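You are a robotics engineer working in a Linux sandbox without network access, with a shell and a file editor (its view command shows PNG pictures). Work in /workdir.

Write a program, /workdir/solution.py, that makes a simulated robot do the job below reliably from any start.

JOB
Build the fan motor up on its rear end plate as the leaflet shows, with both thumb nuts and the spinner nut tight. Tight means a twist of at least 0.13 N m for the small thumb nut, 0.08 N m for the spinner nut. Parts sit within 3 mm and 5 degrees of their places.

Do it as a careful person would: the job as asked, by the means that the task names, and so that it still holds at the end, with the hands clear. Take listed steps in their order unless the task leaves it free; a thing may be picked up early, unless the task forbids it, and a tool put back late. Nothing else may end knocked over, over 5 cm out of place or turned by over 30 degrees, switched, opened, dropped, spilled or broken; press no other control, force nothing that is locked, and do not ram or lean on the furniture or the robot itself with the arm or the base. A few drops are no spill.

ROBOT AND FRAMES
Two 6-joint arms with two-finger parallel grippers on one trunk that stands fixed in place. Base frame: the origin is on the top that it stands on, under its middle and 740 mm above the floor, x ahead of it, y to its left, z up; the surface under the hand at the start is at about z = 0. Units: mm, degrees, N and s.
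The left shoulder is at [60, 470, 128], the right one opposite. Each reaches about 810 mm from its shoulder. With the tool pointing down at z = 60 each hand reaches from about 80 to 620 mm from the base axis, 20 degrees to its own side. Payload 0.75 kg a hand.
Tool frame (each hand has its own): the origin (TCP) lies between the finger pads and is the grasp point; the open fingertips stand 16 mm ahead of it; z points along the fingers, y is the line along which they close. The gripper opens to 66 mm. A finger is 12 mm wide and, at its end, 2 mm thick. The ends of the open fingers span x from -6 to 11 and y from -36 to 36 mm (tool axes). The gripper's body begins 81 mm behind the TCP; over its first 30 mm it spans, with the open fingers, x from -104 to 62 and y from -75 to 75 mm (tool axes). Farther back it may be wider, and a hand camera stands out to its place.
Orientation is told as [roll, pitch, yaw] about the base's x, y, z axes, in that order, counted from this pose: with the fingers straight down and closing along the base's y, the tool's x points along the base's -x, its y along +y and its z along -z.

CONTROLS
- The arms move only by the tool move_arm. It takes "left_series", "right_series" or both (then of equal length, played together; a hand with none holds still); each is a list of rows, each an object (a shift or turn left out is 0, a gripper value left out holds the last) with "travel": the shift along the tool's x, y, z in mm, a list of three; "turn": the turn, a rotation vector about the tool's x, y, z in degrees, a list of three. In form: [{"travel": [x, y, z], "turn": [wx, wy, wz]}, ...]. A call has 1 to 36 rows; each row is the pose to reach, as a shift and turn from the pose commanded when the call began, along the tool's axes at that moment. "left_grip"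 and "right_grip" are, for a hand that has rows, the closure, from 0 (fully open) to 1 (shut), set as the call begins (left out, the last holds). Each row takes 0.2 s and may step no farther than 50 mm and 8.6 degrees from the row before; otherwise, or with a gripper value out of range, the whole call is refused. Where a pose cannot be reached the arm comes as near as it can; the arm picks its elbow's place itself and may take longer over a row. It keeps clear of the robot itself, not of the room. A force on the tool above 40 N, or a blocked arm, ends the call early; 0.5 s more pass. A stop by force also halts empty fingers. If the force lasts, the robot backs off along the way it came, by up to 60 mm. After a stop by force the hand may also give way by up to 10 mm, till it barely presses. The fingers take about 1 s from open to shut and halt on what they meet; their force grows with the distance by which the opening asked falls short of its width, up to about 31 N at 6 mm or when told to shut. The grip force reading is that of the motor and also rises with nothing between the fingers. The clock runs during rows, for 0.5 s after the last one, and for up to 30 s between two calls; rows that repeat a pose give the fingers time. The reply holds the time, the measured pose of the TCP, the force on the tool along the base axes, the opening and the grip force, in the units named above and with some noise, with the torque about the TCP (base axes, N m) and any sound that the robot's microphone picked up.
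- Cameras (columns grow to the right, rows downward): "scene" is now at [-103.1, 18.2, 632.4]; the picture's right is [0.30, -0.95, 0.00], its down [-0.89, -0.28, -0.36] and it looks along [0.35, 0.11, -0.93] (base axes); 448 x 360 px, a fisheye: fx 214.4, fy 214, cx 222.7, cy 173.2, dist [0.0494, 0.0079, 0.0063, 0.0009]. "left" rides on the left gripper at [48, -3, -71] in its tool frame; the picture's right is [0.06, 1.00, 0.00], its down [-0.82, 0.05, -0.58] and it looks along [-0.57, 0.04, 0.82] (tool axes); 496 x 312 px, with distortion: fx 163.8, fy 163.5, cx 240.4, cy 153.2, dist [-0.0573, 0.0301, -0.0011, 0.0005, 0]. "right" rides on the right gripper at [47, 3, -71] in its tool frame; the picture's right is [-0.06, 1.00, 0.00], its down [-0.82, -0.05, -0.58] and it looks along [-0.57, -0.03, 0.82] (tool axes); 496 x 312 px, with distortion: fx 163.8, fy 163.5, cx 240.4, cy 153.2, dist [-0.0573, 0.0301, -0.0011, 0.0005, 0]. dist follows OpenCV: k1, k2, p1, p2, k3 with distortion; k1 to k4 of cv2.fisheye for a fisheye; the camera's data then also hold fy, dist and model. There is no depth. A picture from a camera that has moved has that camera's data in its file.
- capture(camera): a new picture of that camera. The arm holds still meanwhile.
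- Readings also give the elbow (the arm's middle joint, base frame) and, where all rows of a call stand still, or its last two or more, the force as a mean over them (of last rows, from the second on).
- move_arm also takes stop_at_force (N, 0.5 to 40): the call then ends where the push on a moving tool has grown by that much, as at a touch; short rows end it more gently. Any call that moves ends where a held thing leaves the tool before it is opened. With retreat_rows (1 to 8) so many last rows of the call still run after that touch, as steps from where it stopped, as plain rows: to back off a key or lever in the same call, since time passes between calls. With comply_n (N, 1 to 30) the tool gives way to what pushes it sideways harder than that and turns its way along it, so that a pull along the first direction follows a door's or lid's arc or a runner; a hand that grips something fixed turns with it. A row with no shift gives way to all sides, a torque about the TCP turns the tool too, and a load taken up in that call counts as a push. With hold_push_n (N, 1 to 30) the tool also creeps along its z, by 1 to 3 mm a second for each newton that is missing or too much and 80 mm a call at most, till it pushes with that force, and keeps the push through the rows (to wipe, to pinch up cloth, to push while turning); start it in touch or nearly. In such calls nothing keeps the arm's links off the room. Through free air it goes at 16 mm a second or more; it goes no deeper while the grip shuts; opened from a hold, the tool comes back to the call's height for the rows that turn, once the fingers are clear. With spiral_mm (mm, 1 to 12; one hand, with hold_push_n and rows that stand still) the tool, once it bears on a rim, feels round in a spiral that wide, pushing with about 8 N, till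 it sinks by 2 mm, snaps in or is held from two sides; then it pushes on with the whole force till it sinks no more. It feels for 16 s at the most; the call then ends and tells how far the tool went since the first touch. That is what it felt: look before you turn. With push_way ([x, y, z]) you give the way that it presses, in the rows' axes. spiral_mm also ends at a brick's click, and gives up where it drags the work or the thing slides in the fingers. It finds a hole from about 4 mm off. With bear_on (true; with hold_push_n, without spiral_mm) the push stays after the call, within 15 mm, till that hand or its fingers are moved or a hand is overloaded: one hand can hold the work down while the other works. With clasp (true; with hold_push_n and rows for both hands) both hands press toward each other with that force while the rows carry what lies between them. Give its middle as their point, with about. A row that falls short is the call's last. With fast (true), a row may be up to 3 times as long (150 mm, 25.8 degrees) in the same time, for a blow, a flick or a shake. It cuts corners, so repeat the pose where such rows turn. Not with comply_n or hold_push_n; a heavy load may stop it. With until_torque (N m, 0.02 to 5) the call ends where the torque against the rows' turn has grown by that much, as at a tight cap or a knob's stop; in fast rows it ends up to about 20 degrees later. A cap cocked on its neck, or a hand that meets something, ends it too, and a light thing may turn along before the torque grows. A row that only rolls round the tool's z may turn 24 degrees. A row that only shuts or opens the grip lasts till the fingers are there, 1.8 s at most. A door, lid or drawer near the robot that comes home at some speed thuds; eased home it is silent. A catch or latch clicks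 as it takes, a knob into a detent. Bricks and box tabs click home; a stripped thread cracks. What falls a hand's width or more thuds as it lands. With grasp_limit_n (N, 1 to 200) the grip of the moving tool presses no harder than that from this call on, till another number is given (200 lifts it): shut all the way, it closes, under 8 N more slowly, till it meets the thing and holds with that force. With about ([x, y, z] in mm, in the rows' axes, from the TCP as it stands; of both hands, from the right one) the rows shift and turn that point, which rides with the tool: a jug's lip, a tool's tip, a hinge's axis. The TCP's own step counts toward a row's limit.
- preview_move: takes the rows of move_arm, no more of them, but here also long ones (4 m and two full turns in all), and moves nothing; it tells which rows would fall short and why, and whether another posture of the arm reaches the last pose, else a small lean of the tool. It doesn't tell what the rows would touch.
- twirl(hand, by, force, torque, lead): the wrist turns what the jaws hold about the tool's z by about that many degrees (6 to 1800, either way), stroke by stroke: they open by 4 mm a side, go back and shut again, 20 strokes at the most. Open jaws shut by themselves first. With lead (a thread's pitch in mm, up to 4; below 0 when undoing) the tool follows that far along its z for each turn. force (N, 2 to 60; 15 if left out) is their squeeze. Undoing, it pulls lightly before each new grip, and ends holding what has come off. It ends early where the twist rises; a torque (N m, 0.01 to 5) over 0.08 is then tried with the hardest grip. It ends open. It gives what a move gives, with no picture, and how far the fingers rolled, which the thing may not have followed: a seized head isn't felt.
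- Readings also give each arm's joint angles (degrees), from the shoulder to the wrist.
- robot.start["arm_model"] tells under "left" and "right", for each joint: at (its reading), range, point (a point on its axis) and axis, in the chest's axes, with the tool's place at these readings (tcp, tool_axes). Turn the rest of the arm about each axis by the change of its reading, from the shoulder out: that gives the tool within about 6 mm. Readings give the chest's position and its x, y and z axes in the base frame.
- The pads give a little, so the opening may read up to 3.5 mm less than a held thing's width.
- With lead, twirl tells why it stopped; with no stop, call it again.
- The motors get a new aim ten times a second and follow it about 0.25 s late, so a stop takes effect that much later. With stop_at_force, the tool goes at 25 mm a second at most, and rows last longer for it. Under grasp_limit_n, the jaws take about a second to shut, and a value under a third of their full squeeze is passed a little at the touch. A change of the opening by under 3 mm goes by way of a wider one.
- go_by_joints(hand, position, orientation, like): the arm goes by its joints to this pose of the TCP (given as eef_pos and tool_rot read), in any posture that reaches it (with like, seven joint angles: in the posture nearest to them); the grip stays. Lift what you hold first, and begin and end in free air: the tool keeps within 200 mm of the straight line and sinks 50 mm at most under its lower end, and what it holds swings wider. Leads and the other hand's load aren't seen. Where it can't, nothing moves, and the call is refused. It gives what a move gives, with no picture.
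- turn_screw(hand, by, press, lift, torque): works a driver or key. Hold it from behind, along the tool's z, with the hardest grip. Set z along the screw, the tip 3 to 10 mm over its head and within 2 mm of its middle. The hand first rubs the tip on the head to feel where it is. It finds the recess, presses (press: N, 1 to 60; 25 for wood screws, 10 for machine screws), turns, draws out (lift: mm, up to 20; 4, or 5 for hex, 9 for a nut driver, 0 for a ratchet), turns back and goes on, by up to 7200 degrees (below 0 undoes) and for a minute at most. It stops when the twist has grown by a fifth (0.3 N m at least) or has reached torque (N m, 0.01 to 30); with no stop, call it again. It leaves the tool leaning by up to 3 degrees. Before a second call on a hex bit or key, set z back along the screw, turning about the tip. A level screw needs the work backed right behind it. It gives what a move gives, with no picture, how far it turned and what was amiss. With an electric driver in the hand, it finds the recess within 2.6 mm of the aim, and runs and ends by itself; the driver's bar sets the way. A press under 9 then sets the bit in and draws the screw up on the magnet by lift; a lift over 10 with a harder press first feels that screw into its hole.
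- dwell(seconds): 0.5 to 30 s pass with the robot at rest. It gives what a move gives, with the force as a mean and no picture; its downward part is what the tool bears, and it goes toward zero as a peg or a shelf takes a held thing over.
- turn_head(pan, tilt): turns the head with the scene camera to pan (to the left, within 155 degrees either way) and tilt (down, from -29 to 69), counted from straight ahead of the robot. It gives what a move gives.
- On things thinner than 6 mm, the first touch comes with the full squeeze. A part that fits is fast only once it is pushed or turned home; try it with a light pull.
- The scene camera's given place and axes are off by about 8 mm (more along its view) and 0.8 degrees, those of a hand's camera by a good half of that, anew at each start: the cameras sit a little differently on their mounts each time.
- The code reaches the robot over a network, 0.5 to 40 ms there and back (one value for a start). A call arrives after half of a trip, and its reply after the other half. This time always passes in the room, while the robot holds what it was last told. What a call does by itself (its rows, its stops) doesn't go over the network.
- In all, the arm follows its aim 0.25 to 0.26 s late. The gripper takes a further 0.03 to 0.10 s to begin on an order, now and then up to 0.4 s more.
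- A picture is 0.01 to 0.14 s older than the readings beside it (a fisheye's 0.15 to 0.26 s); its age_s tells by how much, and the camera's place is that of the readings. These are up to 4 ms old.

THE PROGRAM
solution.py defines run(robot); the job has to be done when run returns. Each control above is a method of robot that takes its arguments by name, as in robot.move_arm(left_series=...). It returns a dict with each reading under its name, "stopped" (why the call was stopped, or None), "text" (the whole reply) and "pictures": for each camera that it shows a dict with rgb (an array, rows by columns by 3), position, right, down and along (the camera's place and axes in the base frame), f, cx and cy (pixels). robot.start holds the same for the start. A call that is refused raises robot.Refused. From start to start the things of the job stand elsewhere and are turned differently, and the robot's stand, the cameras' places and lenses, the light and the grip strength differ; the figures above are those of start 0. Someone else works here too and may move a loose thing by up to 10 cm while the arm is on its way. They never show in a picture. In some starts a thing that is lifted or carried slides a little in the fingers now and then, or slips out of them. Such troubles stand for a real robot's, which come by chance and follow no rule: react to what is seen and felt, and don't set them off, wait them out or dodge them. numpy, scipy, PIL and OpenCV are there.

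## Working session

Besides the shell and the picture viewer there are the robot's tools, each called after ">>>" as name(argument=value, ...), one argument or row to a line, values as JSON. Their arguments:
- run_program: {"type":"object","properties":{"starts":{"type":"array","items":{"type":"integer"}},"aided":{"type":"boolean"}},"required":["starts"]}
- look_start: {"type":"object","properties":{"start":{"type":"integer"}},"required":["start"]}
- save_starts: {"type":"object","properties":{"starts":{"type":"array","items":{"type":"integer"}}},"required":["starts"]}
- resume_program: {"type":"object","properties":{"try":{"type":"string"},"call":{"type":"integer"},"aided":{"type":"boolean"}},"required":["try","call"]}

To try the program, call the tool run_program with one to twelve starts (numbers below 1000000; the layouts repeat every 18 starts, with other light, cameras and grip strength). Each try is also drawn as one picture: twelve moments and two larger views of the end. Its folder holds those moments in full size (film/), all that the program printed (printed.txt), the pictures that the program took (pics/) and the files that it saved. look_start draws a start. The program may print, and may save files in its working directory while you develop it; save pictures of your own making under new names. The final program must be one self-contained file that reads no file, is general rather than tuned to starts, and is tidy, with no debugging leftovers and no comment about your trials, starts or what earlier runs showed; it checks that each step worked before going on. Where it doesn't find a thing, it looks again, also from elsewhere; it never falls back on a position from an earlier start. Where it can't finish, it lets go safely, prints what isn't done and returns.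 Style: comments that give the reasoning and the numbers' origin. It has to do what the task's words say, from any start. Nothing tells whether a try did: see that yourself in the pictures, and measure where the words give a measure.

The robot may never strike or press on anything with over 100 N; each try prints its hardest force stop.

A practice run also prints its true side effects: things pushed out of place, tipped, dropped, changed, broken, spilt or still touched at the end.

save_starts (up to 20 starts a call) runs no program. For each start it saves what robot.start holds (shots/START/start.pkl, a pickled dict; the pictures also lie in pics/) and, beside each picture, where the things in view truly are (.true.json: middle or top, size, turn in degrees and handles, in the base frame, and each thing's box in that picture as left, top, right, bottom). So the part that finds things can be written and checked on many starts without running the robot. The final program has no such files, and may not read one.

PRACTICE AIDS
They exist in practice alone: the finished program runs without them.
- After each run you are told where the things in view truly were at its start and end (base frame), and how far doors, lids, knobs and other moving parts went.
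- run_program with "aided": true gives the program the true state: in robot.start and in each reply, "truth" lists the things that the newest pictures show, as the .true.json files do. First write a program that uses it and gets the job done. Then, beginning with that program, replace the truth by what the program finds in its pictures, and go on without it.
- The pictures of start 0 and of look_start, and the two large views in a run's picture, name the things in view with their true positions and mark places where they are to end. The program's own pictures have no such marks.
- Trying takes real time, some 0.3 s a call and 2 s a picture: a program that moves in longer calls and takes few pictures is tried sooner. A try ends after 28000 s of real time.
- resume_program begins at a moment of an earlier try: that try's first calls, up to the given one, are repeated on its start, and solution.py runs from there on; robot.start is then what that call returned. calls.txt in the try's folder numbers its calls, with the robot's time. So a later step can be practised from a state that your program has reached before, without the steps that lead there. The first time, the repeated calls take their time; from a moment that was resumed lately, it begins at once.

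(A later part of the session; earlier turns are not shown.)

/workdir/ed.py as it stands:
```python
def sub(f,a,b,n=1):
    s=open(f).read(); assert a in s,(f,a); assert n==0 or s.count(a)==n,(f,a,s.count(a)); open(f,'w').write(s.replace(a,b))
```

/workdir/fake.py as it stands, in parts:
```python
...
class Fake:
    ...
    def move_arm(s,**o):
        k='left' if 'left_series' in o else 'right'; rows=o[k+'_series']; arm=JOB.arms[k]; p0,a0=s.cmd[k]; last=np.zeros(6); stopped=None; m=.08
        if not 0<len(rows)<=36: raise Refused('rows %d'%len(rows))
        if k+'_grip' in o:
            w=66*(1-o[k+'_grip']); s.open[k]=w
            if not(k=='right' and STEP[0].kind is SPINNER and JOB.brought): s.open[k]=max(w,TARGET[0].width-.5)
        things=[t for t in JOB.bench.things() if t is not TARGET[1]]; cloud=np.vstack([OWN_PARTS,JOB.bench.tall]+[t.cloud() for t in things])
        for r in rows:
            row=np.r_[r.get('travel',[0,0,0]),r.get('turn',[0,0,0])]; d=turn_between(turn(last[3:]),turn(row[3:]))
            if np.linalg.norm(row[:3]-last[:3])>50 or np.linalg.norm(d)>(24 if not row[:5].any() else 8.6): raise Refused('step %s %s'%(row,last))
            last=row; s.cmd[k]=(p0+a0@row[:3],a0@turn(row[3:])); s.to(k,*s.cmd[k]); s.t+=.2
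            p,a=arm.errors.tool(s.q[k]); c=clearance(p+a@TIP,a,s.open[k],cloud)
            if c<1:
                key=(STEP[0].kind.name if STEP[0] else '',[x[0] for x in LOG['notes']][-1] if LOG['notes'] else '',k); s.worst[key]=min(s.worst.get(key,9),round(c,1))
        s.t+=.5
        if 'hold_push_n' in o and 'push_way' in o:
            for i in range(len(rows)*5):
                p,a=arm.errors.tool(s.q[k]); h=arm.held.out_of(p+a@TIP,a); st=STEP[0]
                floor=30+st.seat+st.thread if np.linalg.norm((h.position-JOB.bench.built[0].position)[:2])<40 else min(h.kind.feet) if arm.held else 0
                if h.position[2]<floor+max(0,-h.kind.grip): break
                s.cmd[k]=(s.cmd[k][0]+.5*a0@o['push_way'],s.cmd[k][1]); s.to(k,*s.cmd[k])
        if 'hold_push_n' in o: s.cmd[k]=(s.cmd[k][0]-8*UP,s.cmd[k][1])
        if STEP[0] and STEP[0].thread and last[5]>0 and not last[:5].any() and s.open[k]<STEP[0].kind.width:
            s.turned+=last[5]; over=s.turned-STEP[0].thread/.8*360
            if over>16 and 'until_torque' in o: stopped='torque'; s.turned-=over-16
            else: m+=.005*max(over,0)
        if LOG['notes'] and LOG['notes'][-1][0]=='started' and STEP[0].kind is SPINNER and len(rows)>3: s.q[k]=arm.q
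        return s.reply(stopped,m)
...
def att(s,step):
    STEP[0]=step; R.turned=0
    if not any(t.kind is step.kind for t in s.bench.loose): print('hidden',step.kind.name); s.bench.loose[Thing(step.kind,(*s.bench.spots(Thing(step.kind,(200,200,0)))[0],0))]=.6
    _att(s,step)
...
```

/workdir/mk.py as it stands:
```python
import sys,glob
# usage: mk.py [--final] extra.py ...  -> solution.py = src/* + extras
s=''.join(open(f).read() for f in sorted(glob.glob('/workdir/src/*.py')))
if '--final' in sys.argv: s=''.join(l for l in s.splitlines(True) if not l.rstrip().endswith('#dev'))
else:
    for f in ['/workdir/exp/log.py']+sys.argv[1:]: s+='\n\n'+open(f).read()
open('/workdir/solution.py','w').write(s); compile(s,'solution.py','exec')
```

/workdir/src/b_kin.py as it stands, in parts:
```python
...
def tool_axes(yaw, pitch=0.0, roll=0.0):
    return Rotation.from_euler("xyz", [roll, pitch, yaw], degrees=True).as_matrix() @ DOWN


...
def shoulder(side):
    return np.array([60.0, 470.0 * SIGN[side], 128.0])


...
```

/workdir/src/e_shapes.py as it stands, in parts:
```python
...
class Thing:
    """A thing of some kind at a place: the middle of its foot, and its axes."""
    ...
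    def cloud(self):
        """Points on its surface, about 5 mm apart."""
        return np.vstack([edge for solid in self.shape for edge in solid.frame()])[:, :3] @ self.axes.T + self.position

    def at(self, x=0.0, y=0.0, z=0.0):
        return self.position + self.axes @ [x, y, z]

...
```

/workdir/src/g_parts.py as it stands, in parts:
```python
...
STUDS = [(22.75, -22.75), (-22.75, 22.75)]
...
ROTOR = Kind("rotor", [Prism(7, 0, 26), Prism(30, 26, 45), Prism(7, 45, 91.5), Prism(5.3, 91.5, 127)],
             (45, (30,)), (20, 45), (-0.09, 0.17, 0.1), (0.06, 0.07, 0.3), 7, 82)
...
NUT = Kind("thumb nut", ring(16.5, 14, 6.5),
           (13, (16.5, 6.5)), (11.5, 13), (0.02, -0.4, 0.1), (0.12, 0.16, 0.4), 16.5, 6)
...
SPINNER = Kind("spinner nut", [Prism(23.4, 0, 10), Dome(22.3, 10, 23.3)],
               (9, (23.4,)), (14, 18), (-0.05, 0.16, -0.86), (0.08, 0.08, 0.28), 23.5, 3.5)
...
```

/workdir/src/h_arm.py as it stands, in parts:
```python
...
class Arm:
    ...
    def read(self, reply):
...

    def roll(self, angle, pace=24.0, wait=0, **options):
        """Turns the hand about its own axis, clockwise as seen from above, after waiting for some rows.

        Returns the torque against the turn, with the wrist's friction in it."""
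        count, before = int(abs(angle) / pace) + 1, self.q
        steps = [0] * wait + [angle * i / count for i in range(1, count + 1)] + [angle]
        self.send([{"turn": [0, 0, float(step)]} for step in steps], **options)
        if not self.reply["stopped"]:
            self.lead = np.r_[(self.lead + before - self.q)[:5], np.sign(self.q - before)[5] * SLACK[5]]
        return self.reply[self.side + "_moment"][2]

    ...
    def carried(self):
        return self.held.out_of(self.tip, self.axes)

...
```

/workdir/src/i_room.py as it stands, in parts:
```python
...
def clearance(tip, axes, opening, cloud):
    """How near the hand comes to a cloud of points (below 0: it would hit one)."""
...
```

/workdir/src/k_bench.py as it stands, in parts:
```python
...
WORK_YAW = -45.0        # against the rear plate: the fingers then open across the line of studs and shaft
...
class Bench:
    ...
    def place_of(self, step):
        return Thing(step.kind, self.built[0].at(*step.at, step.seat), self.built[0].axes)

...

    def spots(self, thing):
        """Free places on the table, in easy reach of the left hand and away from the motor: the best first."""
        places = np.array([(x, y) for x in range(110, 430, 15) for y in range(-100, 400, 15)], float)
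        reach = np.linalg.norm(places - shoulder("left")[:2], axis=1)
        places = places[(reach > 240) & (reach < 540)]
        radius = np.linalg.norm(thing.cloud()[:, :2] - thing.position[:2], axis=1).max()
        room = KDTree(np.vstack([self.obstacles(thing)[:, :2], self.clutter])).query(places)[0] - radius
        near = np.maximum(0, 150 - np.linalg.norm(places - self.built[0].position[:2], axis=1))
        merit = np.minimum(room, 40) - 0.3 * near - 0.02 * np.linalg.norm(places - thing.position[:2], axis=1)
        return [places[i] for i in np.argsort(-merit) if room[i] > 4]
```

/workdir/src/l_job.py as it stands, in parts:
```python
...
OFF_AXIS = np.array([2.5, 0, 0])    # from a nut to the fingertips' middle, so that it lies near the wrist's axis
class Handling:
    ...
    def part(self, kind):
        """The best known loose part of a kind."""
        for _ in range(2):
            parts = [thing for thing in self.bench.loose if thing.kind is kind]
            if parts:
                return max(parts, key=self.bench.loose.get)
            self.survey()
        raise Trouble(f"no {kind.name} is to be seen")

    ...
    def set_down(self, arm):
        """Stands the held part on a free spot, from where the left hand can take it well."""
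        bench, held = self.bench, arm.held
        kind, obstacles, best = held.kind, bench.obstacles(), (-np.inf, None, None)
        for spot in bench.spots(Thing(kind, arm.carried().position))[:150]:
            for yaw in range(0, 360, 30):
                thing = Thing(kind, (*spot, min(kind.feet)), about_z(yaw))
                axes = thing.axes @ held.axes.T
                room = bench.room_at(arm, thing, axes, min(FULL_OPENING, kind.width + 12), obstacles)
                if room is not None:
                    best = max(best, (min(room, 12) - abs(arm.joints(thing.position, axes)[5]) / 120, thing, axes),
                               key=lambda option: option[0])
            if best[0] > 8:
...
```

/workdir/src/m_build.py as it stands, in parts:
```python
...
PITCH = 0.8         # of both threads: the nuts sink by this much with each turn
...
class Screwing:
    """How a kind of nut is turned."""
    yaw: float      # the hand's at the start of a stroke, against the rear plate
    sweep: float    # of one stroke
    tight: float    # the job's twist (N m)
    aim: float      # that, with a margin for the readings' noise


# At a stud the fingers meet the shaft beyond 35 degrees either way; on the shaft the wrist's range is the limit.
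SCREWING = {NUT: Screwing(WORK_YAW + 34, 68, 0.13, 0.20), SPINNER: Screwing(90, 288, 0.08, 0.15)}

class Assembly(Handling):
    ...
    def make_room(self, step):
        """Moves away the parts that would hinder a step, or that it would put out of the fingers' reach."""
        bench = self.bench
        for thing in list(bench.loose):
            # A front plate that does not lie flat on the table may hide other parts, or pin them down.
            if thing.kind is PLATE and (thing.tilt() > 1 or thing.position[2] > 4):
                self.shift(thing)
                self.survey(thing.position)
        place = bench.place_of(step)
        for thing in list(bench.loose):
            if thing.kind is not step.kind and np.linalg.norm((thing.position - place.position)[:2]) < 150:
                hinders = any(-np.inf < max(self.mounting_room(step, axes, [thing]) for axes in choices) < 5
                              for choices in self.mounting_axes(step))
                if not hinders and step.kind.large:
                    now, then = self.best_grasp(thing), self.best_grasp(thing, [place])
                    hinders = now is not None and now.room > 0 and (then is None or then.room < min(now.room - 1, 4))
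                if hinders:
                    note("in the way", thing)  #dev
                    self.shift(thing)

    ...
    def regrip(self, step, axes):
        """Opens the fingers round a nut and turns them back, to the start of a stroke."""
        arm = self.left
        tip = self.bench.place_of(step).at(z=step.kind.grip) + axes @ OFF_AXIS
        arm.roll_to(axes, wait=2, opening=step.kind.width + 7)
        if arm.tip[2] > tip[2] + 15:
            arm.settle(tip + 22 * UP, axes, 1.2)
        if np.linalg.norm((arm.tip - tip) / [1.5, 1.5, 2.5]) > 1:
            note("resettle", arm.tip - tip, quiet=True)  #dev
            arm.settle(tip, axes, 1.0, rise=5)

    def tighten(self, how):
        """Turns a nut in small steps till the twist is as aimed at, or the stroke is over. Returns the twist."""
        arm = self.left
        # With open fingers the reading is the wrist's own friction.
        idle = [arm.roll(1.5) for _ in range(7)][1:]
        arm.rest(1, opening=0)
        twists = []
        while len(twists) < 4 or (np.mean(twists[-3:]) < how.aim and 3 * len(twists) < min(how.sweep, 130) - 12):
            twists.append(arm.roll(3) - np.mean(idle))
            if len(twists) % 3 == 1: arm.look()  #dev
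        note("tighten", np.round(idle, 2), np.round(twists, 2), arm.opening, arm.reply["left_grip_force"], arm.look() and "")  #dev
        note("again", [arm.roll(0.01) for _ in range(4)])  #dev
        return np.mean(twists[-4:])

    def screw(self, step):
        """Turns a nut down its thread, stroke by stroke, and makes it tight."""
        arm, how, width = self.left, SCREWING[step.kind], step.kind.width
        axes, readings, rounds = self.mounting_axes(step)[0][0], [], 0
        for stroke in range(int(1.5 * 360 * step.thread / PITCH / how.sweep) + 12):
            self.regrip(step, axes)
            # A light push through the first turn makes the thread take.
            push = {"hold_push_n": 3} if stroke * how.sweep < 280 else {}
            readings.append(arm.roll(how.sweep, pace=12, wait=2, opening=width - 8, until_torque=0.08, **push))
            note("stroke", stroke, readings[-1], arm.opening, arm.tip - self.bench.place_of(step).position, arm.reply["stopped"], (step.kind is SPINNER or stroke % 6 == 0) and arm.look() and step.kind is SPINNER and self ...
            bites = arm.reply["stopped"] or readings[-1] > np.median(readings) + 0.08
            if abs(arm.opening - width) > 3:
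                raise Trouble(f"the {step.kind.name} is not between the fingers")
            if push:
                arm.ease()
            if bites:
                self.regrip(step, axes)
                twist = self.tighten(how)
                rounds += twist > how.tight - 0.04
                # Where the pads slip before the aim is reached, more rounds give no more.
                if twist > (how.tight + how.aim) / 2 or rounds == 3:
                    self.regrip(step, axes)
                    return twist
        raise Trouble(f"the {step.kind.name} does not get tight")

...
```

```bash
cd /workdir && sed -i "s/if not(k=='right' and STEP\[0\].kind is SPINNER/if not(k=='right' and STEP[0] and STEP[0].kind is SPINNER/" fake.py && time python fake.py 1 && grep -v '^\.' /tmp/fake1/log.txt | cut -c1-200 | grep -E "STEP|pick|set down|way|TROUBLE|CRASH|File|END|GAVE|tighten|block|pull" | head -90
```

```text
The thumb nut took a twist of 0.21 N m.
The thumb nut took a twist of 0.21 N m.
The spinner nut took a twist of 0.15 N m.
1 time 1387 calls 925 cpu 68 near: {('bearing', 'at seat', 'left'): np.float64(-0.3), ('red spacer', 'at seat', 'left'): np.float64(0.9), ('washer', 'at seat', 'left'): np.float64(-0.6), ('thumb nut', 'at seat', 'left'): np.float64(-3.3), ('thumb nut', 'started', 'left'): np.float64(-3.5), ('thumb nut', 'resettle', 'left'): np.float64(-6.1), ('thumb nut', 'stroke', 'left'): np.float64(-3.2), ('thumb nut', 'again', 'left'): np.float64(-2.7), ('spinner nut', 'at seat', 'left'): np.float64(0.7), ('spinner nut', 'started', 'left'): np.float64(0.4), ('spinner nut', 'blocker', 'right'): np.float64(-3.4), ('spinner nut', 'resettle', 'left'): np.float64(-1.5)}
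90 120s STEP bearing
90 120s pick plate(243.1 118.6 6.1 y99 t8.2) left yaw 9 lean 8 room 5.8 merit 5.3 open 66
102 137s set down plate(335.0 380.0 1.7 y60) 11.90
128 180s pick bearing(253.7 193.3 17.0) left yaw -75 lean 0 room 8.3 merit 0.8 open 38
150 209s STEP sleeve
150 209s pick sleeve(401.4 67.5 0.0) left yaw -30 lean 0 room 23.0 merit 9.3 open 28
172 240s STEP sleeve
172 240s pick sleeve(293.9 -109.9 0.0) right yaw 30 lean 0 room 28.8 merit 5.6 open 28
184 257s set down sleeve(140.0 -55.0 0.0) 11.91
191 269s pick sleeve(140.0 -55.0 0.0) left yaw -90 lean 0 room 29.1 merit 9.8 open 28
215 311s STEP stator
215 311s pick stator(227.4 410.8 0.0 y173) left yaw -7 lean 0 room 40.0 merit 9.8 open 66
236 343s STEP rotor
236 343s pick rotor(169.0 174.0 0.0) left yaw -75 lean 0 room 40.0 merit 10.2 open 23
258 372s STEP red spacer
258 372s pick spacer(460.5 51.7 0.0) left yaw -165 lean 0 room 11.7 merit 7.6 open 30
282 412s STEP bearing
282 412s pick bearing(241.8 245.8 17.0) left yaw -90 lean 0 room 29.3 merit 1.6 open 38
304 444s STEP sleeve
304 444s pick sleeve(300.0 241.6 0.0) left yaw -45 lean 0 room 37.4 merit 10.1 open 28
326 473s STEP sleeve
326 473s pick sleeve(170.9 -10.2 0.0) left yaw -90 lean 0 room 26.6 merit 9.7 open 28
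349 505s STEP front end plate
349 505s pick plate(335.0 380.0 1.7 y60) left yaw -30 lean 0 room 40.0 merit 10.1 open 66
375 544s STEP washer
375 544s pick washer(445.4 281.6 17.0) left yaw -32 lean 0 room 9.5 merit -1.0 open 30
397 572s STEP washer
397 572s pick washer(413.4 298.0 17.0) left yaw -24 lean 0 room 25.7 merit 0.5 open 30
418 598s STEP thumb nut
418 598s pick nut(235.5 25.2 0.0) left yaw -105 lean 0 room 10.6 merit 9.0 open 32
561 818s tighten [0.08 0.08 0.08 0.08 0.08 0.08] [0.09 0.11 0.12 0.14 0.15 0.17 0.18 0.2  0.21 0.23] 16.00 0 
570 827s STEP thumb nut
570 827s pick nut(219.6 -114.6 0.0) right yaw 60 lean 0 room 26.3 merit 5.7 open 32
582 844s set down nut(185.0 -55.0 0.0) 11.89
589 854s pick nut(185.0 -55.0 0.0) left yaw -75 lean 0 room 40.0 merit 10.2 open 32
732 1078s tighten [0.08 0.08 0.08 0.08 0.08 0.08] [0.09 0.11 0.12 0.14 0.15 0.17 0.18 0.2  0.21 0.23] 16.00 0 
741 1086s STEP blue collar
741 1086s pick collar(183.4 -144.0 0.0) right yaw 75 lean 0 room 40.0 merit 6.2 open 34
753 1104s set down collar(185.0 -55.0 0.0) 11.98
760 1114s pick collar(185.0 -55.0 0.0) left yaw -75 lean 0 room 40.0 merit 10.2 open 34
783 1150s STEP impeller
783 1150s pick impeller(393.1 -86.2 0.0) right yaw 45 lean 0 room 38.2 merit 6.1 open 44
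795 1167s set down impeller(140.0 110.0 0.0) 11.94
802 1179s pick impeller(140.0 109.8 0.0) left yaw -75 lean 0 room 40.0 merit 10.2 open 44
825 1215s STEP spinner nut
825 1215s pick spinner(113.0 -3.7 0.0) left yaw -60 lean nan room 9.7 merit 8.6 open 40
848 1247s pull 0.00 [0 0 0] 
852 1254s blocker -88.63 [ 45.35  15.09 116.13 104.47  44.44  50.9 ]
854 1256s blocked [-0.98  0.35  0.5 ] [0 0 0]
912 1365s tighten [0.08 0.08 0.08 0.08 0.08 0.08] [0.09 0.11 0.12 0.14 0.15 0.17] 23.00 0 
924 1387s END 17/workdir/src/l_job.py:162: RuntimeWarning: invalid value encountered in arccos
  note("pick", thing, arm.side, "yaw %.0f lean %.0f room %.1f merit %.1f open %.0f" % (np.degrees(np.arctan2(-axes[0, 1], axes[1, 1])), np.degrees(np.arccos(-axes[2, 2])), grasp.room, grasp.merit, grasp.opening))  #dev

real	1m8.957s
user	1m9.550s
sys	0m0.580s
```

```bash
cd /workdir && cat > /tmp/c.py <<'E'
exec(open('/workdir/dev.py').read())
rot=Thing(ROTOR,(0,0,-8.7)).cloud()
for st in STUDS:
  for z in (65,67.5):
    for op in (16.5,23.5):
        out=[]
        for d in range(-45,46,5):
            A=tool_axes(-45+d); out.append(clearance(np.array([*st,z])+A@OFF_AXIS,A,op,rot))
        print(st,z,op,np.round(out,1))
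E
python /tmp/c.py; grep -n "^[0-9]* w " runs/015_start1/printed.txt | head -3; ls runs/015_start1/pics | sed -n '200,260p' | grep png | tr '\n' ' '
```

```text
(22.75, -22.75) 65 16.5 [-6.4 -4.6 -3.  -1.5 -0.2  0.9  3.3  5.6  8.4 11.2  8.4  5.6  3.3  0.9 -0.2 -1.5 -3.  -4.6 -6.4]
(22.75, -22.75) 65 23.5 [-6.4 -4.6 -3.  -0.8  1.1  3.4  6.1  9.  11.8 14.1 11.8  9.   6.1  3.4  1.1 -0.8 -3.  -4.6 -6.4]
(22.75, -22.75) 67.5 16.5 [-5.6 -3.8 -2.2 -0.7  0.6  1.7  3.6  5.6  8.4 11.2  8.4  5.6  3.6  1.7  0.6 -0.7 -2.2 -3.8 -5.6]
(22.75, -22.75) 67.5 23.5 [-5.6 -3.8 -2.2 -0.7  1.7  3.4  6.1  9.  11.8 14.6 11.8  9.   6.1  3.4  1.7 -0.7 -2.2 -3.8 -5.6]
(-22.75, 22.75) 65 16.5 [-3.4 -1.6  0.   1.5  2.7  3.8  4.7  6.9  9.  11.8  9.   6.9  4.7  3.8  2.7  1.5  0.  -1.6 -3.4]
(-22.75, 22.75) 65 23.5 [-3.4 -1.6  0.   1.5  2.7  5.   6.8  9.6 12.4 15.2 12.4  9.6  6.8  5.   2.7  1.5  0.  -1.6 -3.4]
(-22.75, 22.75) 67.5 16.5 [-2.5 -0.7  0.9  2.4  3.6  4.6  5.6  6.9  9.  11.8  9.   6.9  5.6  4.6  3.6  2.4  0.9 -0.7 -2.5]
(-22.75, 22.75) 67.5 23.5 [-2.5 -0.7  0.9  2.4  3.6  5.   7.1  9.6 12.4 15.2 12.4  9.6  7.1  5.   3.6  2.4  0.9 -0.7 -2.5]
176:0 w 14.5 off [ -0.73   2.33 -10.35] [3.2, -3.5, 5.3] t 571.8 
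177:8 w 16.5 off [-0.34  0.86 -2.39] [-1.0, 2.6, 0.1] t 628.6 
178:16 w 16.5 off [ 0.06 -0.08 -1.44] [2.0, -4.5, 2.3] t 677.5 
682_right.png 691_right.png 702_left.png 714_left.png 716_left.png 722_right.png 731_right.png 732_left.png 766_right.png 767_left.png 820_left.png 824_right.png 832_right.png 843_left.png 850_left.png 852_left.png 857_right.png 860_left.png 861_right.png 864_left.png 868_right.png 880_right.png 891_left.png 899_left.png 901_left.png 904_right.png 907_left.png 908_right.png 911_left.png 913_left.png 919_left.png 
```

```bash
cd /workdir && python - <<'E'
from ed import sub
f='src/m_build.py'
sub(f,'''    sweep: float    # of one stroke
''','''    sweep: float    # of one stroke
    tips: float     # the fingertips above the nut's seat
''')
sub(f,'''# At a stud the fingers meet the shaft beyond 35 degrees either way; on the shaft the wrist's range is the limit.
SCREWING = {NUT: Screwing(WORK_YAW + 34, 68, 0.13, 0.20), SPINNER: Screwing(90, 288, 0.08, 0.15)}''',
'''# At a stud the fingers meet the shaft beyond 30 degrees either way; on the shaft the wrist's range is the limit.
SCREWING = {NUT: Screwing(WORK_YAW + 30, 60, 8, 0.13, 0.20), SPINNER: Screwing(90, 288, 3.5, 0.08, 0.15)}''')
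sub(f,"tip = self.bench.place_of(step).at(z=step.kind.grip) + axes @ OFF_AXIS","tip = self.bench.place_of(step).at(z=SCREWING[step.kind].tips) + axes @ OFF_AXIS")
sub(f,"idle = [arm.roll(1.5) for _ in range(7)][1:]","idle = [arm.roll(1.2) for _ in range(7)][1:]")
sub(f,"3 * len(twists) < min(how.sweep, 130) - 12","3 * len(twists) < min(how.sweep, 130) - 10")
sub(f,"for stroke in range(int(1.5 * 360 * step.thread / PITCH / how.sweep) + 12):","for stroke in range(int(1.5 * 360 * step.thread / PITCH / how.sweep) + 20):")
sub('src/l_job.py',"np.degrees(np.arccos(-axes[2, 2]))","np.degrees(np.arccos(min(1, -axes[2, 2])))")
E
(python fake.py 12 > /tmp/f12.txt 2>&1 &  python fake.py 13 > /tmp/f13.txt 2>&1; wait); cat /tmp/f12.txt /tmp/f13.txt | sed 's/np.float64//g'; for n in 12 13; do grep -v '^\.' /tmp/fake$n/log.txt | cut -c1-150 | grep -E "pick|set down|way|TROUBLE|CRASH|File|END|GAVE"; done
```

```text
The thumb nut took a twist of 0.21 N m.
The thumb nut took a twist of 0.21 N m.
Trying again, as there is no free spot for the impeller.
hidden impeller
Stopped, as step [   0.    0.    0.    0.    0. -120.] [  0.   0.   0.   0.   0. -96.]. Not done: spinner nut
12 time 1322 calls 867 cpu 112 near: {('bearing', 'at seat', 'left'): (0.2), ('washer', 'at seat', 'left'): (-0.4), ('thumb nut', 'at seat', 'left'): (-2.0), ('thumb nut', 'started', 'left'): (-2.1), ('thumb nut', 'resettle', 'left'): (-4.0), ('thumb nut', 'stroke', 'left'): (-1.4), ('thumb nut', 'again', 'left'): (-0.7), ('spinner nut', 'started', 'left'): (1.0), ('spinner nut', 'blocker', 'right'): (-2.8), ('spinner nut', 'resettle', 'left'): (-1.5)}
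The thumb nut took a twist of 0.21 N m.
The thumb nut took a twist of 0.21 N m.
Trying again, as there is no free spot for the impeller.
hidden impeller
Stopped, as step [   0.    0.    0.    0.    0. -120.] [  0.   0.   0.   0.   0. -96.]. Not done: spinner nut
13 time 1418 calls 921 cpu 124 near: {('bearing', 'at seat', 'left'): (-0.3), ('red spacer', 'at seat', 'left'): (0.0), ('washer', 'at seat', 'left'): (-0.8), ('thumb nut', 'at seat', 'left'): (-2.3), ('thumb nut', 'started', 'left'): (-2.5), ('thumb nut', 'resettle', 'left'): (-4.0), ('thumb nut', 'stroke', 'left'): (-1.4), ('thumb nut', 'again', 'left'): (-0.7), ('spinner nut', 'at seat', 'left'): (1.0), ('spinner nut', 'started', 'left'): (0.4), ('spinner nut', 'blocker', 'right'): (-3.3), ('spinner nut', 'resettle', 'left'): (0.6)}
90 120s pick bearing(104.5 208.8 17.0) left yaw -90 lean 0 room 28.4 merit 2.3 open 38
111 147s pick sleeve(361.5 111.7 0.0) left yaw -90 lean 0 room 25.4 merit 9.4 open 28
133 180s pick sleeve(155.8 76.0 0.0) left yaw -120 lean 0 room 29.8 merit 9.3 open 28
155 216s pick stator(114.6 326.1 0.0 y14) left yaw -76 lean 0 room 26.8 merit 8.2 open 66
176 248s pick rotor(44.3 -122.6 0.0) right yaw 60 lean 0 room 24.1 merit 5.5 open 23
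188 267s set down rotor(110.0 -55.0 0.0) 11.81
195 277s pick rotor(110.0 -55.0 0.0) left yaw -75 lean 0 room 25.7 merit 9.7 open 23
218 312s pick spacer(178.2 285.4 0.0) left yaw -105 lean 0 room 40.0 merit 9.8 open 30
240 347s pick bearing(81.6 160.1 17.0) left yaw -120 lean 0 room 40.0 merit 0.2 open 38
262 382s pick sleeve(219.9 436.3 0.0) left yaw 75 lean 0 room 27.4 merit 9.1 open 28
285 417s pick sleeve(520.9 298.6 0.0) left yaw -30 lean 0 room 16.3 merit 8.2 open 28
306 447s pick plate(291.3 305.1 1.7 y103) left yaw 13 lean 0 room 32.6 merit 9.6 open 66
333 487s pick washer(356.9 267.0 17.0) left yaw 14 lean 0 room 19.9 merit 2.9 open 30
354 516s pick washer(392.6 273.4 17.0) left yaw 14 lean 0 room 40.0 merit -0.2 open 30
375 543s pick nut(166.6 162.2 0.0) left yaw -90 lean 0 room 25.2 merit 9.6 open 32
539 794s pick nut(304.9 -40.1 0.0) left yaw -75 lean 0 room 20.7 merit 9.5 open 32
703 1045s pick collar(98.0 8.4 0.0) left yaw 45 lean 0 room 10.7 merit 8.0 open 34
726 1078s pick impeller(252.8 -167.2 0.0) right yaw 60 lean 0 room 40.0 merit 6.2 open 44
739 1096s TROUBLE there is no free spot for the impeller 
759 1129s pick impeller(320.0 395.0 0.0) left yaw -15 lean 0 room 40.0 merit 10.2 open 44
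781 1160s pick spinner(246.3 167.4 0.0) left yaw 105 lean 24 room 5.2 merit -3.4 open 40
793 1177s set down spinner(290.0 230.0 0.0) 11.83
801 1191s pick spinner(290.0 230.0 0.0) left yaw -45 lean 0 room 13.4 merit 9.4 open 40
865 1316s GAVE UP step [   0.    0.    0.    0.    0. -120.] [  0.   0.   0.   0.   0. -96.]
866 1322s END 16
90 123s pick bearing(253.0 251.2 17.0) left yaw -60 lean 0 room 32.9 merit 5.9 open 38
111 150s pick sleeve(376.6 57.0 0.0) left yaw -60 lean 0 room 25.3 merit 9.7 open 28
133 181s pick sleeve(170.5 -84.4 0.0) left yaw -75 lean 0 room 40.0 merit 10.2 open 28
155 213s pick stator(107.8 101.8 0.0 y46) left yaw -134 lean 0 room 10.2 merit 7.6 open 66
178 251s pick rotor(155.8 -333.6 0.0) right yaw 60 lean 0 room 40.0 merit 6.2 open 23
190 269s set down rotor(140.0 -25.0 0.0) 11.92
197 281s pick rotor(140.0 -25.0 0.0) left yaw -90 lean 0 room 34.0 merit 9.9 open 23
220 317s pick spacer(86.8 233.0 0.0) left yaw -90 lean 0 room 40.0 merit 10.1 open 30
243 354s pick bearing(274.3 201.8 17.0) left yaw -60 lean 0 room 40.0 merit 6.9 open 38
265 384s pick sleeve(211.5 8.8 0.0) left yaw -180 lean 24 room 6.5 merit -4.3 open 28
278 403s set down sleeve(140.0 -55.0 0.0) 11.62
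286 418s pick sleeve(139.9 -55.4 0.0) left yaw -75 lean 0 room 24.6 merit 9.7 open 28
308 448s pick sleeve(87.8 -60.7 0.0) left yaw -75 lean 0 room 16.8 merit 9.2 open 28
330 479s pick plate(357.1 337.3 1.7 y89) left yaw -91 lean 0 room 33.6 merit 9.5 open 66
356 518s pick washer(342.6 228.0 17.0) left yaw -4 lean 0 room 19.9 merit 1.0 open 30
378 546s pick washer(378.4 226.0 17.0) left yaw -179 lean 0 room 28.7 merit -1.3 open 30
402 581s pick nut(231.7 -165.6 0.0) right yaw 30 lean 0 room 40.0 merit 5.9 open 32
414 597s set down nut(140.0 -55.0 0.0) 11.91
421 609s pick nut(140.0 -55.0 0.0) left yaw -105 lean 0 room 40.0 merit 10.0 open 32
588 870s pick nut(137.5 36.2 0.0) left yaw -90 lean 0 room 16.5 merit 9.4 open 32
752 1122s pick collar(330.3 -19.5 0.0) left yaw -0 lean 0 room 7.2 merit 6.9 open 34
774 1151s pick impeller(337.7 -120.8 0.0) right yaw 45 lean 0 room 40.0 merit 6.1 open 44
787 1168s TROUBLE there is no free spot for the impeller 
809 1205s pick impeller(305.0 365.0 0.0) left yaw -30 lean 0 room 40.0 merit 10.1 open 44
831 1237s pick spinner(351.1 -272.8 0.0) right yaw 60 lean 0 room 40.0 merit 6.0 open 40
843 1254s set down spinner(125.0 -10.0 0.0) 10.10
851 1270s pick spinner(125.0 -10.0 0.0) left yaw -120 lean 0 room 11.3 merit 9.0 open 40
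919 1412s GAVE UP step [   0.    0.    0.    0.    0. -120.] [  0.   0.   0.   0.   0. -96.]
920 1418s END 16
```

```bash
cd /workdir && python - <<'E'
from ed import sub
sub('src/h_arm.py','def roll(self, angle, pace=24.0,','def roll(self, angle, pace=23.5,')
f='src/k_bench.py'
sub(f,'''    def spots(self, thing):
        """Free places on the table, in easy reach of the left hand and away from the motor: the best first."""
        places = np.array([(x, y) for x in range(110, 430, 15) for y in range(-100, 400, 15)], float)
        reach = np.linalg.norm(places - shoulder("left")[:2], axis=1)
        places = places[(reach > 240) & (reach < 540)]
''','''    def spots(self, thing, side):
        """Free places on the table, in reach of this hand and of the left one, away from the motor: the best first."""
        places = np.array([(x, y) for x in range(110, 430, 10) for y in range(-100, 400, 10)], float)
        reach, own_reach = (np.linalg.norm(places - shoulder(each)[:2], axis=1) for each in ("left", side))
        places = places[(reach > 240) & (reach < 550) & (own_reach < 570)]
''')
sub('src/l_job.py','bench.spots(Thing(kind, arm.carried().position))[:150]','bench.spots(Thing(kind, arm.carried().position), arm.side)[:150]')
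sub('src/l_job.py','''        """The best known loose part of a kind."""''','''        """A loose part of a kind: of those that were seen well the nearest to the motor, as it may get in the way."""''')
sub('src/l_job.py','''                return max(parts, key=self.bench.loose.get)''','''                return max(parts, key=lambda thing: (min(self.bench.loose[thing], 0.5),
                                                     -np.linalg.norm(thing.position - self.bench.built[0].position)))''')
sub('src/m_build.py','''hinders = now is not None and now.room > 0 and (then is None or then.room < min(now.room - 1, 4))''',
'''hinders = now is not None and now.room > 0 and (then is None or then.room < min(now.room - 1, 4)
                                                                    or now.direct > then.direct)''')
sub('fake.py',"(200,200,0)))[0]","(200,200,0)),'left')[0]")
E
python mk.py; (for n in 12 0 2 6 10 16; do python fake.py $n; done > /tmp/fa.txt 2>&1 &  for n in 13 4 9 14 17; do python fake.py $n; done > /tmp/fb.txt 2>&1; wait); cat /tmp/fa.txt /tmp/fb.txt | grep -v "took a twist" | sed 's/np.float64//g' | sed "s/('thumb nut[^:]*: ([-0-9.]*), //g;s/('spinner nut[^:]*: ([-0-9.]*),\? \?//g;s/('[a-z ]*', 'at seat[^:]*: ([-0-9.]*), //g"
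```

```text
Still running in the background as job /tmp/bash_jobs.1000/90ecddb89f98 (pid 4702).
```

>>> run_program(
  starts=[0,1,2,4,6,9,10,12,13,14,16,17],
  aided=true,
)

```text
start 0: the program crashed; ended at 6 s after 3 calls; force stops 0; side effects: none; picture: runs/021_start0/film.png
truly, at the start (base frame, mm): motor bearing middle [121.0, 87.0, 21.0], turned -92.0 degrees; motor bearing middle [123.0, 141.0, 21.0], turned -92.0 degrees; stud sleeve middle [184.0, 20.0, 8.0], turned 19.0 degrees; stud sleeve middle [172.0, 82.0, 8.0], turned 125.0 degrees; stud sleeve middle [158.0, -55.0, 8.0], turned -5.0 degrees; stud sleeve middle [267.0, 443.0, 8.0], turned -149.0 degrees; wound stator middle [425.0, 357.0, 18.0], turned 90.0 degrees; motor rotor middle [343.0, -190.0, 64.0], turned 70.0 degrees; shaft spacer middle [216.0, 44.0, 7.0], turned -60.0 degrees; front end plate middle [374.0, 105.0, 9.0], turned -38.0 degrees; fibre washer middle [365.0, 280.0, 18.0], turned -69.0 degrees; fibre washer middle [331.0, 267.0, 18.0], turned -69.0 degrees; drive collar middle [437.0, 11.0, 5.0], turned 72.0 degrees; fan impeller middle [413.0, -85.0, 11.0], turned -91.0 degrees; small thumb nut middle [241.0, 223.0, 7.0], turned -146.0 degrees; small thumb nut middle [366.0, 22.0, 7.0], turned -139.0 degrees
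truly, at the end (base frame, mm): motor bearing middle [121.0, 87.0, 21.0], turned -92.0 degrees; stud sleeve middle [184.0, 20.0, 8.0], turned 19.0 degrees; stud sleeve middle [172.0, 82.0, 8.0], turned 125.0 degrees; stud sleeve middle [158.0, -55.0, 8.0], turned -5.0 degrees; stud sleeve middle [267.0, 443.0, 8.0], turned -149.0 degrees; wound stator middle [425.0, 357.0, 18.0], turned 90.0 degrees; motor rotor middle [343.0, -190.0, 64.0], turned 70.0 degrees; shaft spacer middle [216.0, 44.0, 7.0], turned -60.0 degrees; front end plate middle [374.0, 105.0, 9.0], turned -38.0 degrees; fibre washer middle [365.0, 280.0, 18.0], turned -69.0 degrees; fibre washer middle [331.0, 267.0, 18.0], turned -69.0 degrees; drive collar middle [437.0, 11.0, 5.0], turned 72.0 degrees; fan impeller middle [413.0, -85.0, 11.0], turned -91.0 degrees; small thumb nut middle [241.0, 223.0, 7.0], turned -146.0 degrees; small thumb nut middle [366.0, 22.0, 7.0], turned -139.0 degrees; spinner nut middle [197.0, -98.0, 12.0], turned -109.0 degrees
Traceback (most recent call last):
  File "solution.py", line 1793, in run
    job.build()
    ~~~~~~~~~^^
  File "solution.py", line 1761, in build
    self.first_survey()
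    ~~~~~~~~~~~~~~~~~^^
  File "solution.py", line 1271, in first_survey
    views = self.look_from(range(len(LOOKOUTS)))
  File "solution.py", line 1263, in look_from
    note("survey", number, quiet=True)  #dev
    ~~~~^^^^^^^^^^^^^^^^^^^^^^^^^^^^^^
  File "solution.py", line 1851, in note
    call, now = len(LOG["calls"]) - 1, LOG["calls"][-1][2]["time"]
                                       ~~~~~~~~~~~~~~~~~~~^^^^^^^^
KeyError: 'time'

During handling of the above exception, another exception occurred:

Traceback (most recent call last):
  File "solution.py", line 1797, in run
    except Exception: note("CRASH", traceback.format_exc()); print(traceback.format_exc()[-600:])  #dev
                      ~~~~^^^^^^^^^^^^^^^^^^^^^^^^^^^^^^^^^
  File "solution.py", line 1851, in note
    call, now = len(LOG["calls"]) - 1, LOG["calls"][-1][2]["time"]
                                       ~~~~~~~~~~~~~~~~~~~^^^^^^^^
KeyError: 'time'

start 1: the program crashed; ended at 4 s after 3 calls; force stops 0; side effects: none; picture: runs/021_start1/film.png
truly, at the start (base frame, mm): motor bearing middle [256.0, 190.0, 21.0], turned -78.0 degrees; motor bearing middle [246.0, 243.0, 21.0], turned -78.0 degrees; stud sleeve middle [293.0, -113.0, 8.0], turned 32.0 degrees; stud sleeve middle [303.0, 238.0, 8.0], turned -110.0 degrees; stud sleeve middle [171.0, -12.0, 8.0], turned 135.0 degrees; stud sleeve middle [403.0, 63.0, 8.0], turned -2.0 degrees; wound stator middle [233.0, 408.0, 18.0], turned 82.0 degrees; motor rotor middle [172.0, 173.0, 64.0], turned -126.0 degrees; shaft spacer middle [460.0, 46.0, 7.0], turned 66.0 degrees; front end plate middle [244.0, 116.0, 9.0], turned -172.0 degrees; fibre washer middle [449.0, 275.0, 18.0], turned -118.0 degrees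; fibre washer middle [418.0, 292.0, 18.0], turned -118.0 degrees; drive collar middle [182.0, -146.0, 5.0], turned 83.0 degrees; fan impeller middle [392.0, -91.0, 11.0], turned 106.0 degrees; small thumb nut middle [236.0, 23.0, 7.0], turned 53.0 degrees; small thumb nut middle [218.0, -117.0, 7.0], turned -163.0 degrees
truly, at the end (base frame, mm): motor bearing middle [256.0, 190.0, 21.0], turned -78.0 degrees; motor bearing middle [246.0, 243.0, 21.0], turned -78.0 degrees; stud sleeve middle [293.0, -113.0, 8.0], turned 32.0 degrees; stud sleeve middle [303.0, 238.0, 8.0], turned -110.0 degrees; stud sleeve middle [171.0, -12.0, 8.0], turned 135.0 degrees; stud sleeve middle [403.0, 63.0, 8.0], turned -2.0 degrees; wound stator middle [233.0, 408.0, 18.0], turned 82.0 degrees; motor rotor middle [172.0, 173.0, 64.0], turned -126.0 degrees; shaft spacer middle [460.0, 46.0, 7.0], turned 66.0 degrees; front end plate middle [244.0, 116.0, 9.0], turned -172.0 degrees; fibre washer middle [449.0, 275.0, 18.0], turned -118.0 degrees; fibre washer middle [418.0, 292.0, 18.0], turned -118.0 degrees; drive collar middle [182.0, -146.0, 5.0], turned 83.0 degrees; fan impeller middle [392.0, -91.0, 11.0], turned 106.0 degrees; small thumb nut middle [236.0, 23.0, 7.0], turned 53.0 degrees; small thumb nut middle [218.0, -117.0, 7.0], turned -163.0 degrees
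Traceback (most recent call last):
  File "solution.py", line 1793, in run
    job.build()
    ~~~~~~~~~^^
  File "solution.py", line 1761, in build
    self.first_survey()
    ~~~~~~~~~~~~~~~~~^^
  File "solution.py", line 1271, in first_survey
    views = self.look_from(range(len(LOOKOUTS)))
  File "solution.py", line 1263, in look_from
    note("survey", number, quiet=True)  #dev
    ~~~~^^^^^^^^^^^^^^^^^^^^^^^^^^^^^^
  File "solution.py", line 1851, in note
    call, now = len(LOG["calls"]) - 1, LOG["calls"][-1][2]["time"]
                                       ~~~~~~~~~~~~~~~~~~~^^^^^^^^
KeyError: 'time'

During handling of the above exception, another exception occurred:

Traceback (most recent call last):
  File "solution.py", line 1797, in run
    except Exception: note("CRASH", traceback.format_exc()); print(traceback.format_exc()[-600:])  #dev
                      ~~~~^^^^^^^^^^^^^^^^^^^^^^^^^^^^^^^^^
  File "solution.py", line 1851, in note
    call, now = len(LOG["calls"]) - 1, LOG["calls"][-1][2]["time"]
                                       ~~~~~~~~~~~~~~~~~~~^^^^^^^^
KeyError: 'time'

start 2: the program crashed; ended at 6 s after 3 calls; force stops 0; side effects: none; picture: runs/021_start2/film.png
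truly, at the start (base frame, mm): motor bearing middle [253.0, 178.0, 21.0], turned -109.0 degrees; motor bearing middle [270.0, 229.0, 21.0], turned -109.0 degrees; stud sleeve middle [168.0, 139.0, 8.0], turned 88.0 degrees; stud sleeve middle [264.0, 60.0, 8.0], turned 42.0 degrees; stud sleeve middle [404.0, 75.0, 8.0], turned 46.0 degrees; wound stator middle [389.0, 3.0, 18.0], turned 64.0 degrees; motor rotor middle [127.0, 54.0, 64.0], turned 7.0 degrees; shaft spacer middle [325.0, 301.0, 7.0], turned -128.0 degrees; front end plate middle [224.0, 333.0, 5.0], turned 76.0 degrees; fibre washer middle [406.0, 241.0, 18.0], turned -92.0 degrees; fibre washer middle [370.0, 242.0, 18.0], turned -92.0 degrees; drive collar middle [449.0, -250.0, 5.0], turned -14.0 degrees; fan impeller middle [415.0, -138.0, 11.0], turned -92.0 degrees; small thumb nut middle [389.0, -281.0, 7.0], turned 118.0 degrees; spinner nut middle [255.0, 15.0, 12.0], turned -70.0 degrees; rotor block middle [275.0, -95.0, 13.0], turned -90.0 degrees
truly, at the end (base frame, mm): motor bearing middle [253.0, 178.0, 21.0], turned -109.0 degrees; motor bearing middle [270.0, 229.0, 21.0], turned -109.0 degrees; stud sleeve middle [168.0, 139.0, 8.0], turned 88.0 degrees; stud sleeve middle [264.0, 60.0, 8.0], turned 42.0 degrees; stud sleeve middle [404.0, 75.0, 8.0], turned 46.0 degrees; wound stator middle [389.0, 3.0, 18.0], turned 64.0 degrees; motor rotor middle [127.0, 54.0, 64.0], turned 7.0 degrees; shaft spacer middle [325.0, 301.0, 7.0], turned -128.0 degrees; front end plate middle [224.0, 333.0, 5.0], turned 76.0 degrees; fibre washer middle [406.0, 241.0, 18.0], turned -92.0 degrees; fan impeller middle [415.0, -138.0, 11.0], turned -92.0 degrees; spinner nut middle [255.0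, 15.0, 12.0], turned -70.0 degrees; wide wedge middle [261.0, -384.0, 26.0], turned -90.0 degrees; wide wedge middle [297.0, -384.0, 26.0], turned -90.0 degrees; wide wedge middle [261.0, -346.0, 26.0], turned -90.0 degrees; wide wedge middle [297.0, -346.0, 26.0], turned -90.0 degrees
Traceback (most recent call last):
  File "solution.py", line 1793, in run
    job.build()
    ~~~~~~~~~^^
  File "solution.py", line 1761, in build
    self.first_survey()
    ~~~~~~~~~~~~~~~~~^^
  File "solution.py", line 1271, in first_survey
    views = self.look_from(range(len(LOOKOUTS)))
  File "solution.py", line 1263, in look_from
    note("survey", number, quiet=True)  #dev
    ~~~~^^^^^^^^^^^^^^^^^^^^^^^^^^^^^^
  File "solution.py", line 1851, in note
    call, now = len(LOG["calls"]) - 1, LOG["calls"][-1][2]["time"]
                                       ~~~~~~~~~~~~~~~~~~~^^^^^^^^
KeyError: 'time'

During handling of the above exception, another exception occurred:

Traceback (most recent call last):
  File "solution.py", line 1797, in run
    except Exception: note("CRASH", traceback.format_exc()); print(traceback.format_exc()[-600:])  #dev
                      ~~~~^^^^^^^^^^^^^^^^^^^^^^^^^^^^^^^^^
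  File "solution.py", line 1851, in note
    call, now = len(LOG["calls"]) - 1, LOG["calls"][-1][2]["time"]
                                       ~~~~~~~~~~~~~~~~~~~^^^^^^^^
KeyError: 'time'

start 4: the program crashed; ended at 5 s after 3 calls; force stops 0; side effects: none; picture: runs/021_start4/film.png
truly, at the start (base frame, mm): motor bearing middle [269.0, 239.0, 21.0], turned -103.0 degrees; motor bearing middle [281.0, 292.0, 21.0], turned -103.0 degrees; stud sleeve middle [326.0, 187.0, 8.0], turned 74.0 degrees; stud sleeve middle [90.0, 133.0, 8.0], turned 140.0 degrees; stud sleeve middle [272.0, 167.0, 8.0], turned 2.0 degrees; wound stator middle [215.0, 112.0, 18.0], turned 167.0 degrees; motor rotor middle [102.0, 52.0, 64.0], turned -39.0 degrees; shaft spacer middle [212.0, 253.0, 7.0], turned 17.0 degrees; front end plate middle [420.0, 116.0, 10.0], turned -83.0 degrees; fibre washer middle [433.0, 253.0, 18.0], turned -92.0 degrees; fibre washer middle [397.0, 254.0, 18.0], turned -92.0 degrees; drive collar middle [142.0, 122.0, 5.0], turned -132.0 degrees; fan impeller middle [404.0, -61.0, 11.0], turned 105.0 degrees; small thumb nut middle [299.0, -170.0, 7.0], turned -2.0 degrees; small thumb nut middle [262.0, -165.0, 7.0], turned -44.0 degrees; spinner nut middle [206.0, 45.0, 12.0], turned -7.0 degrees
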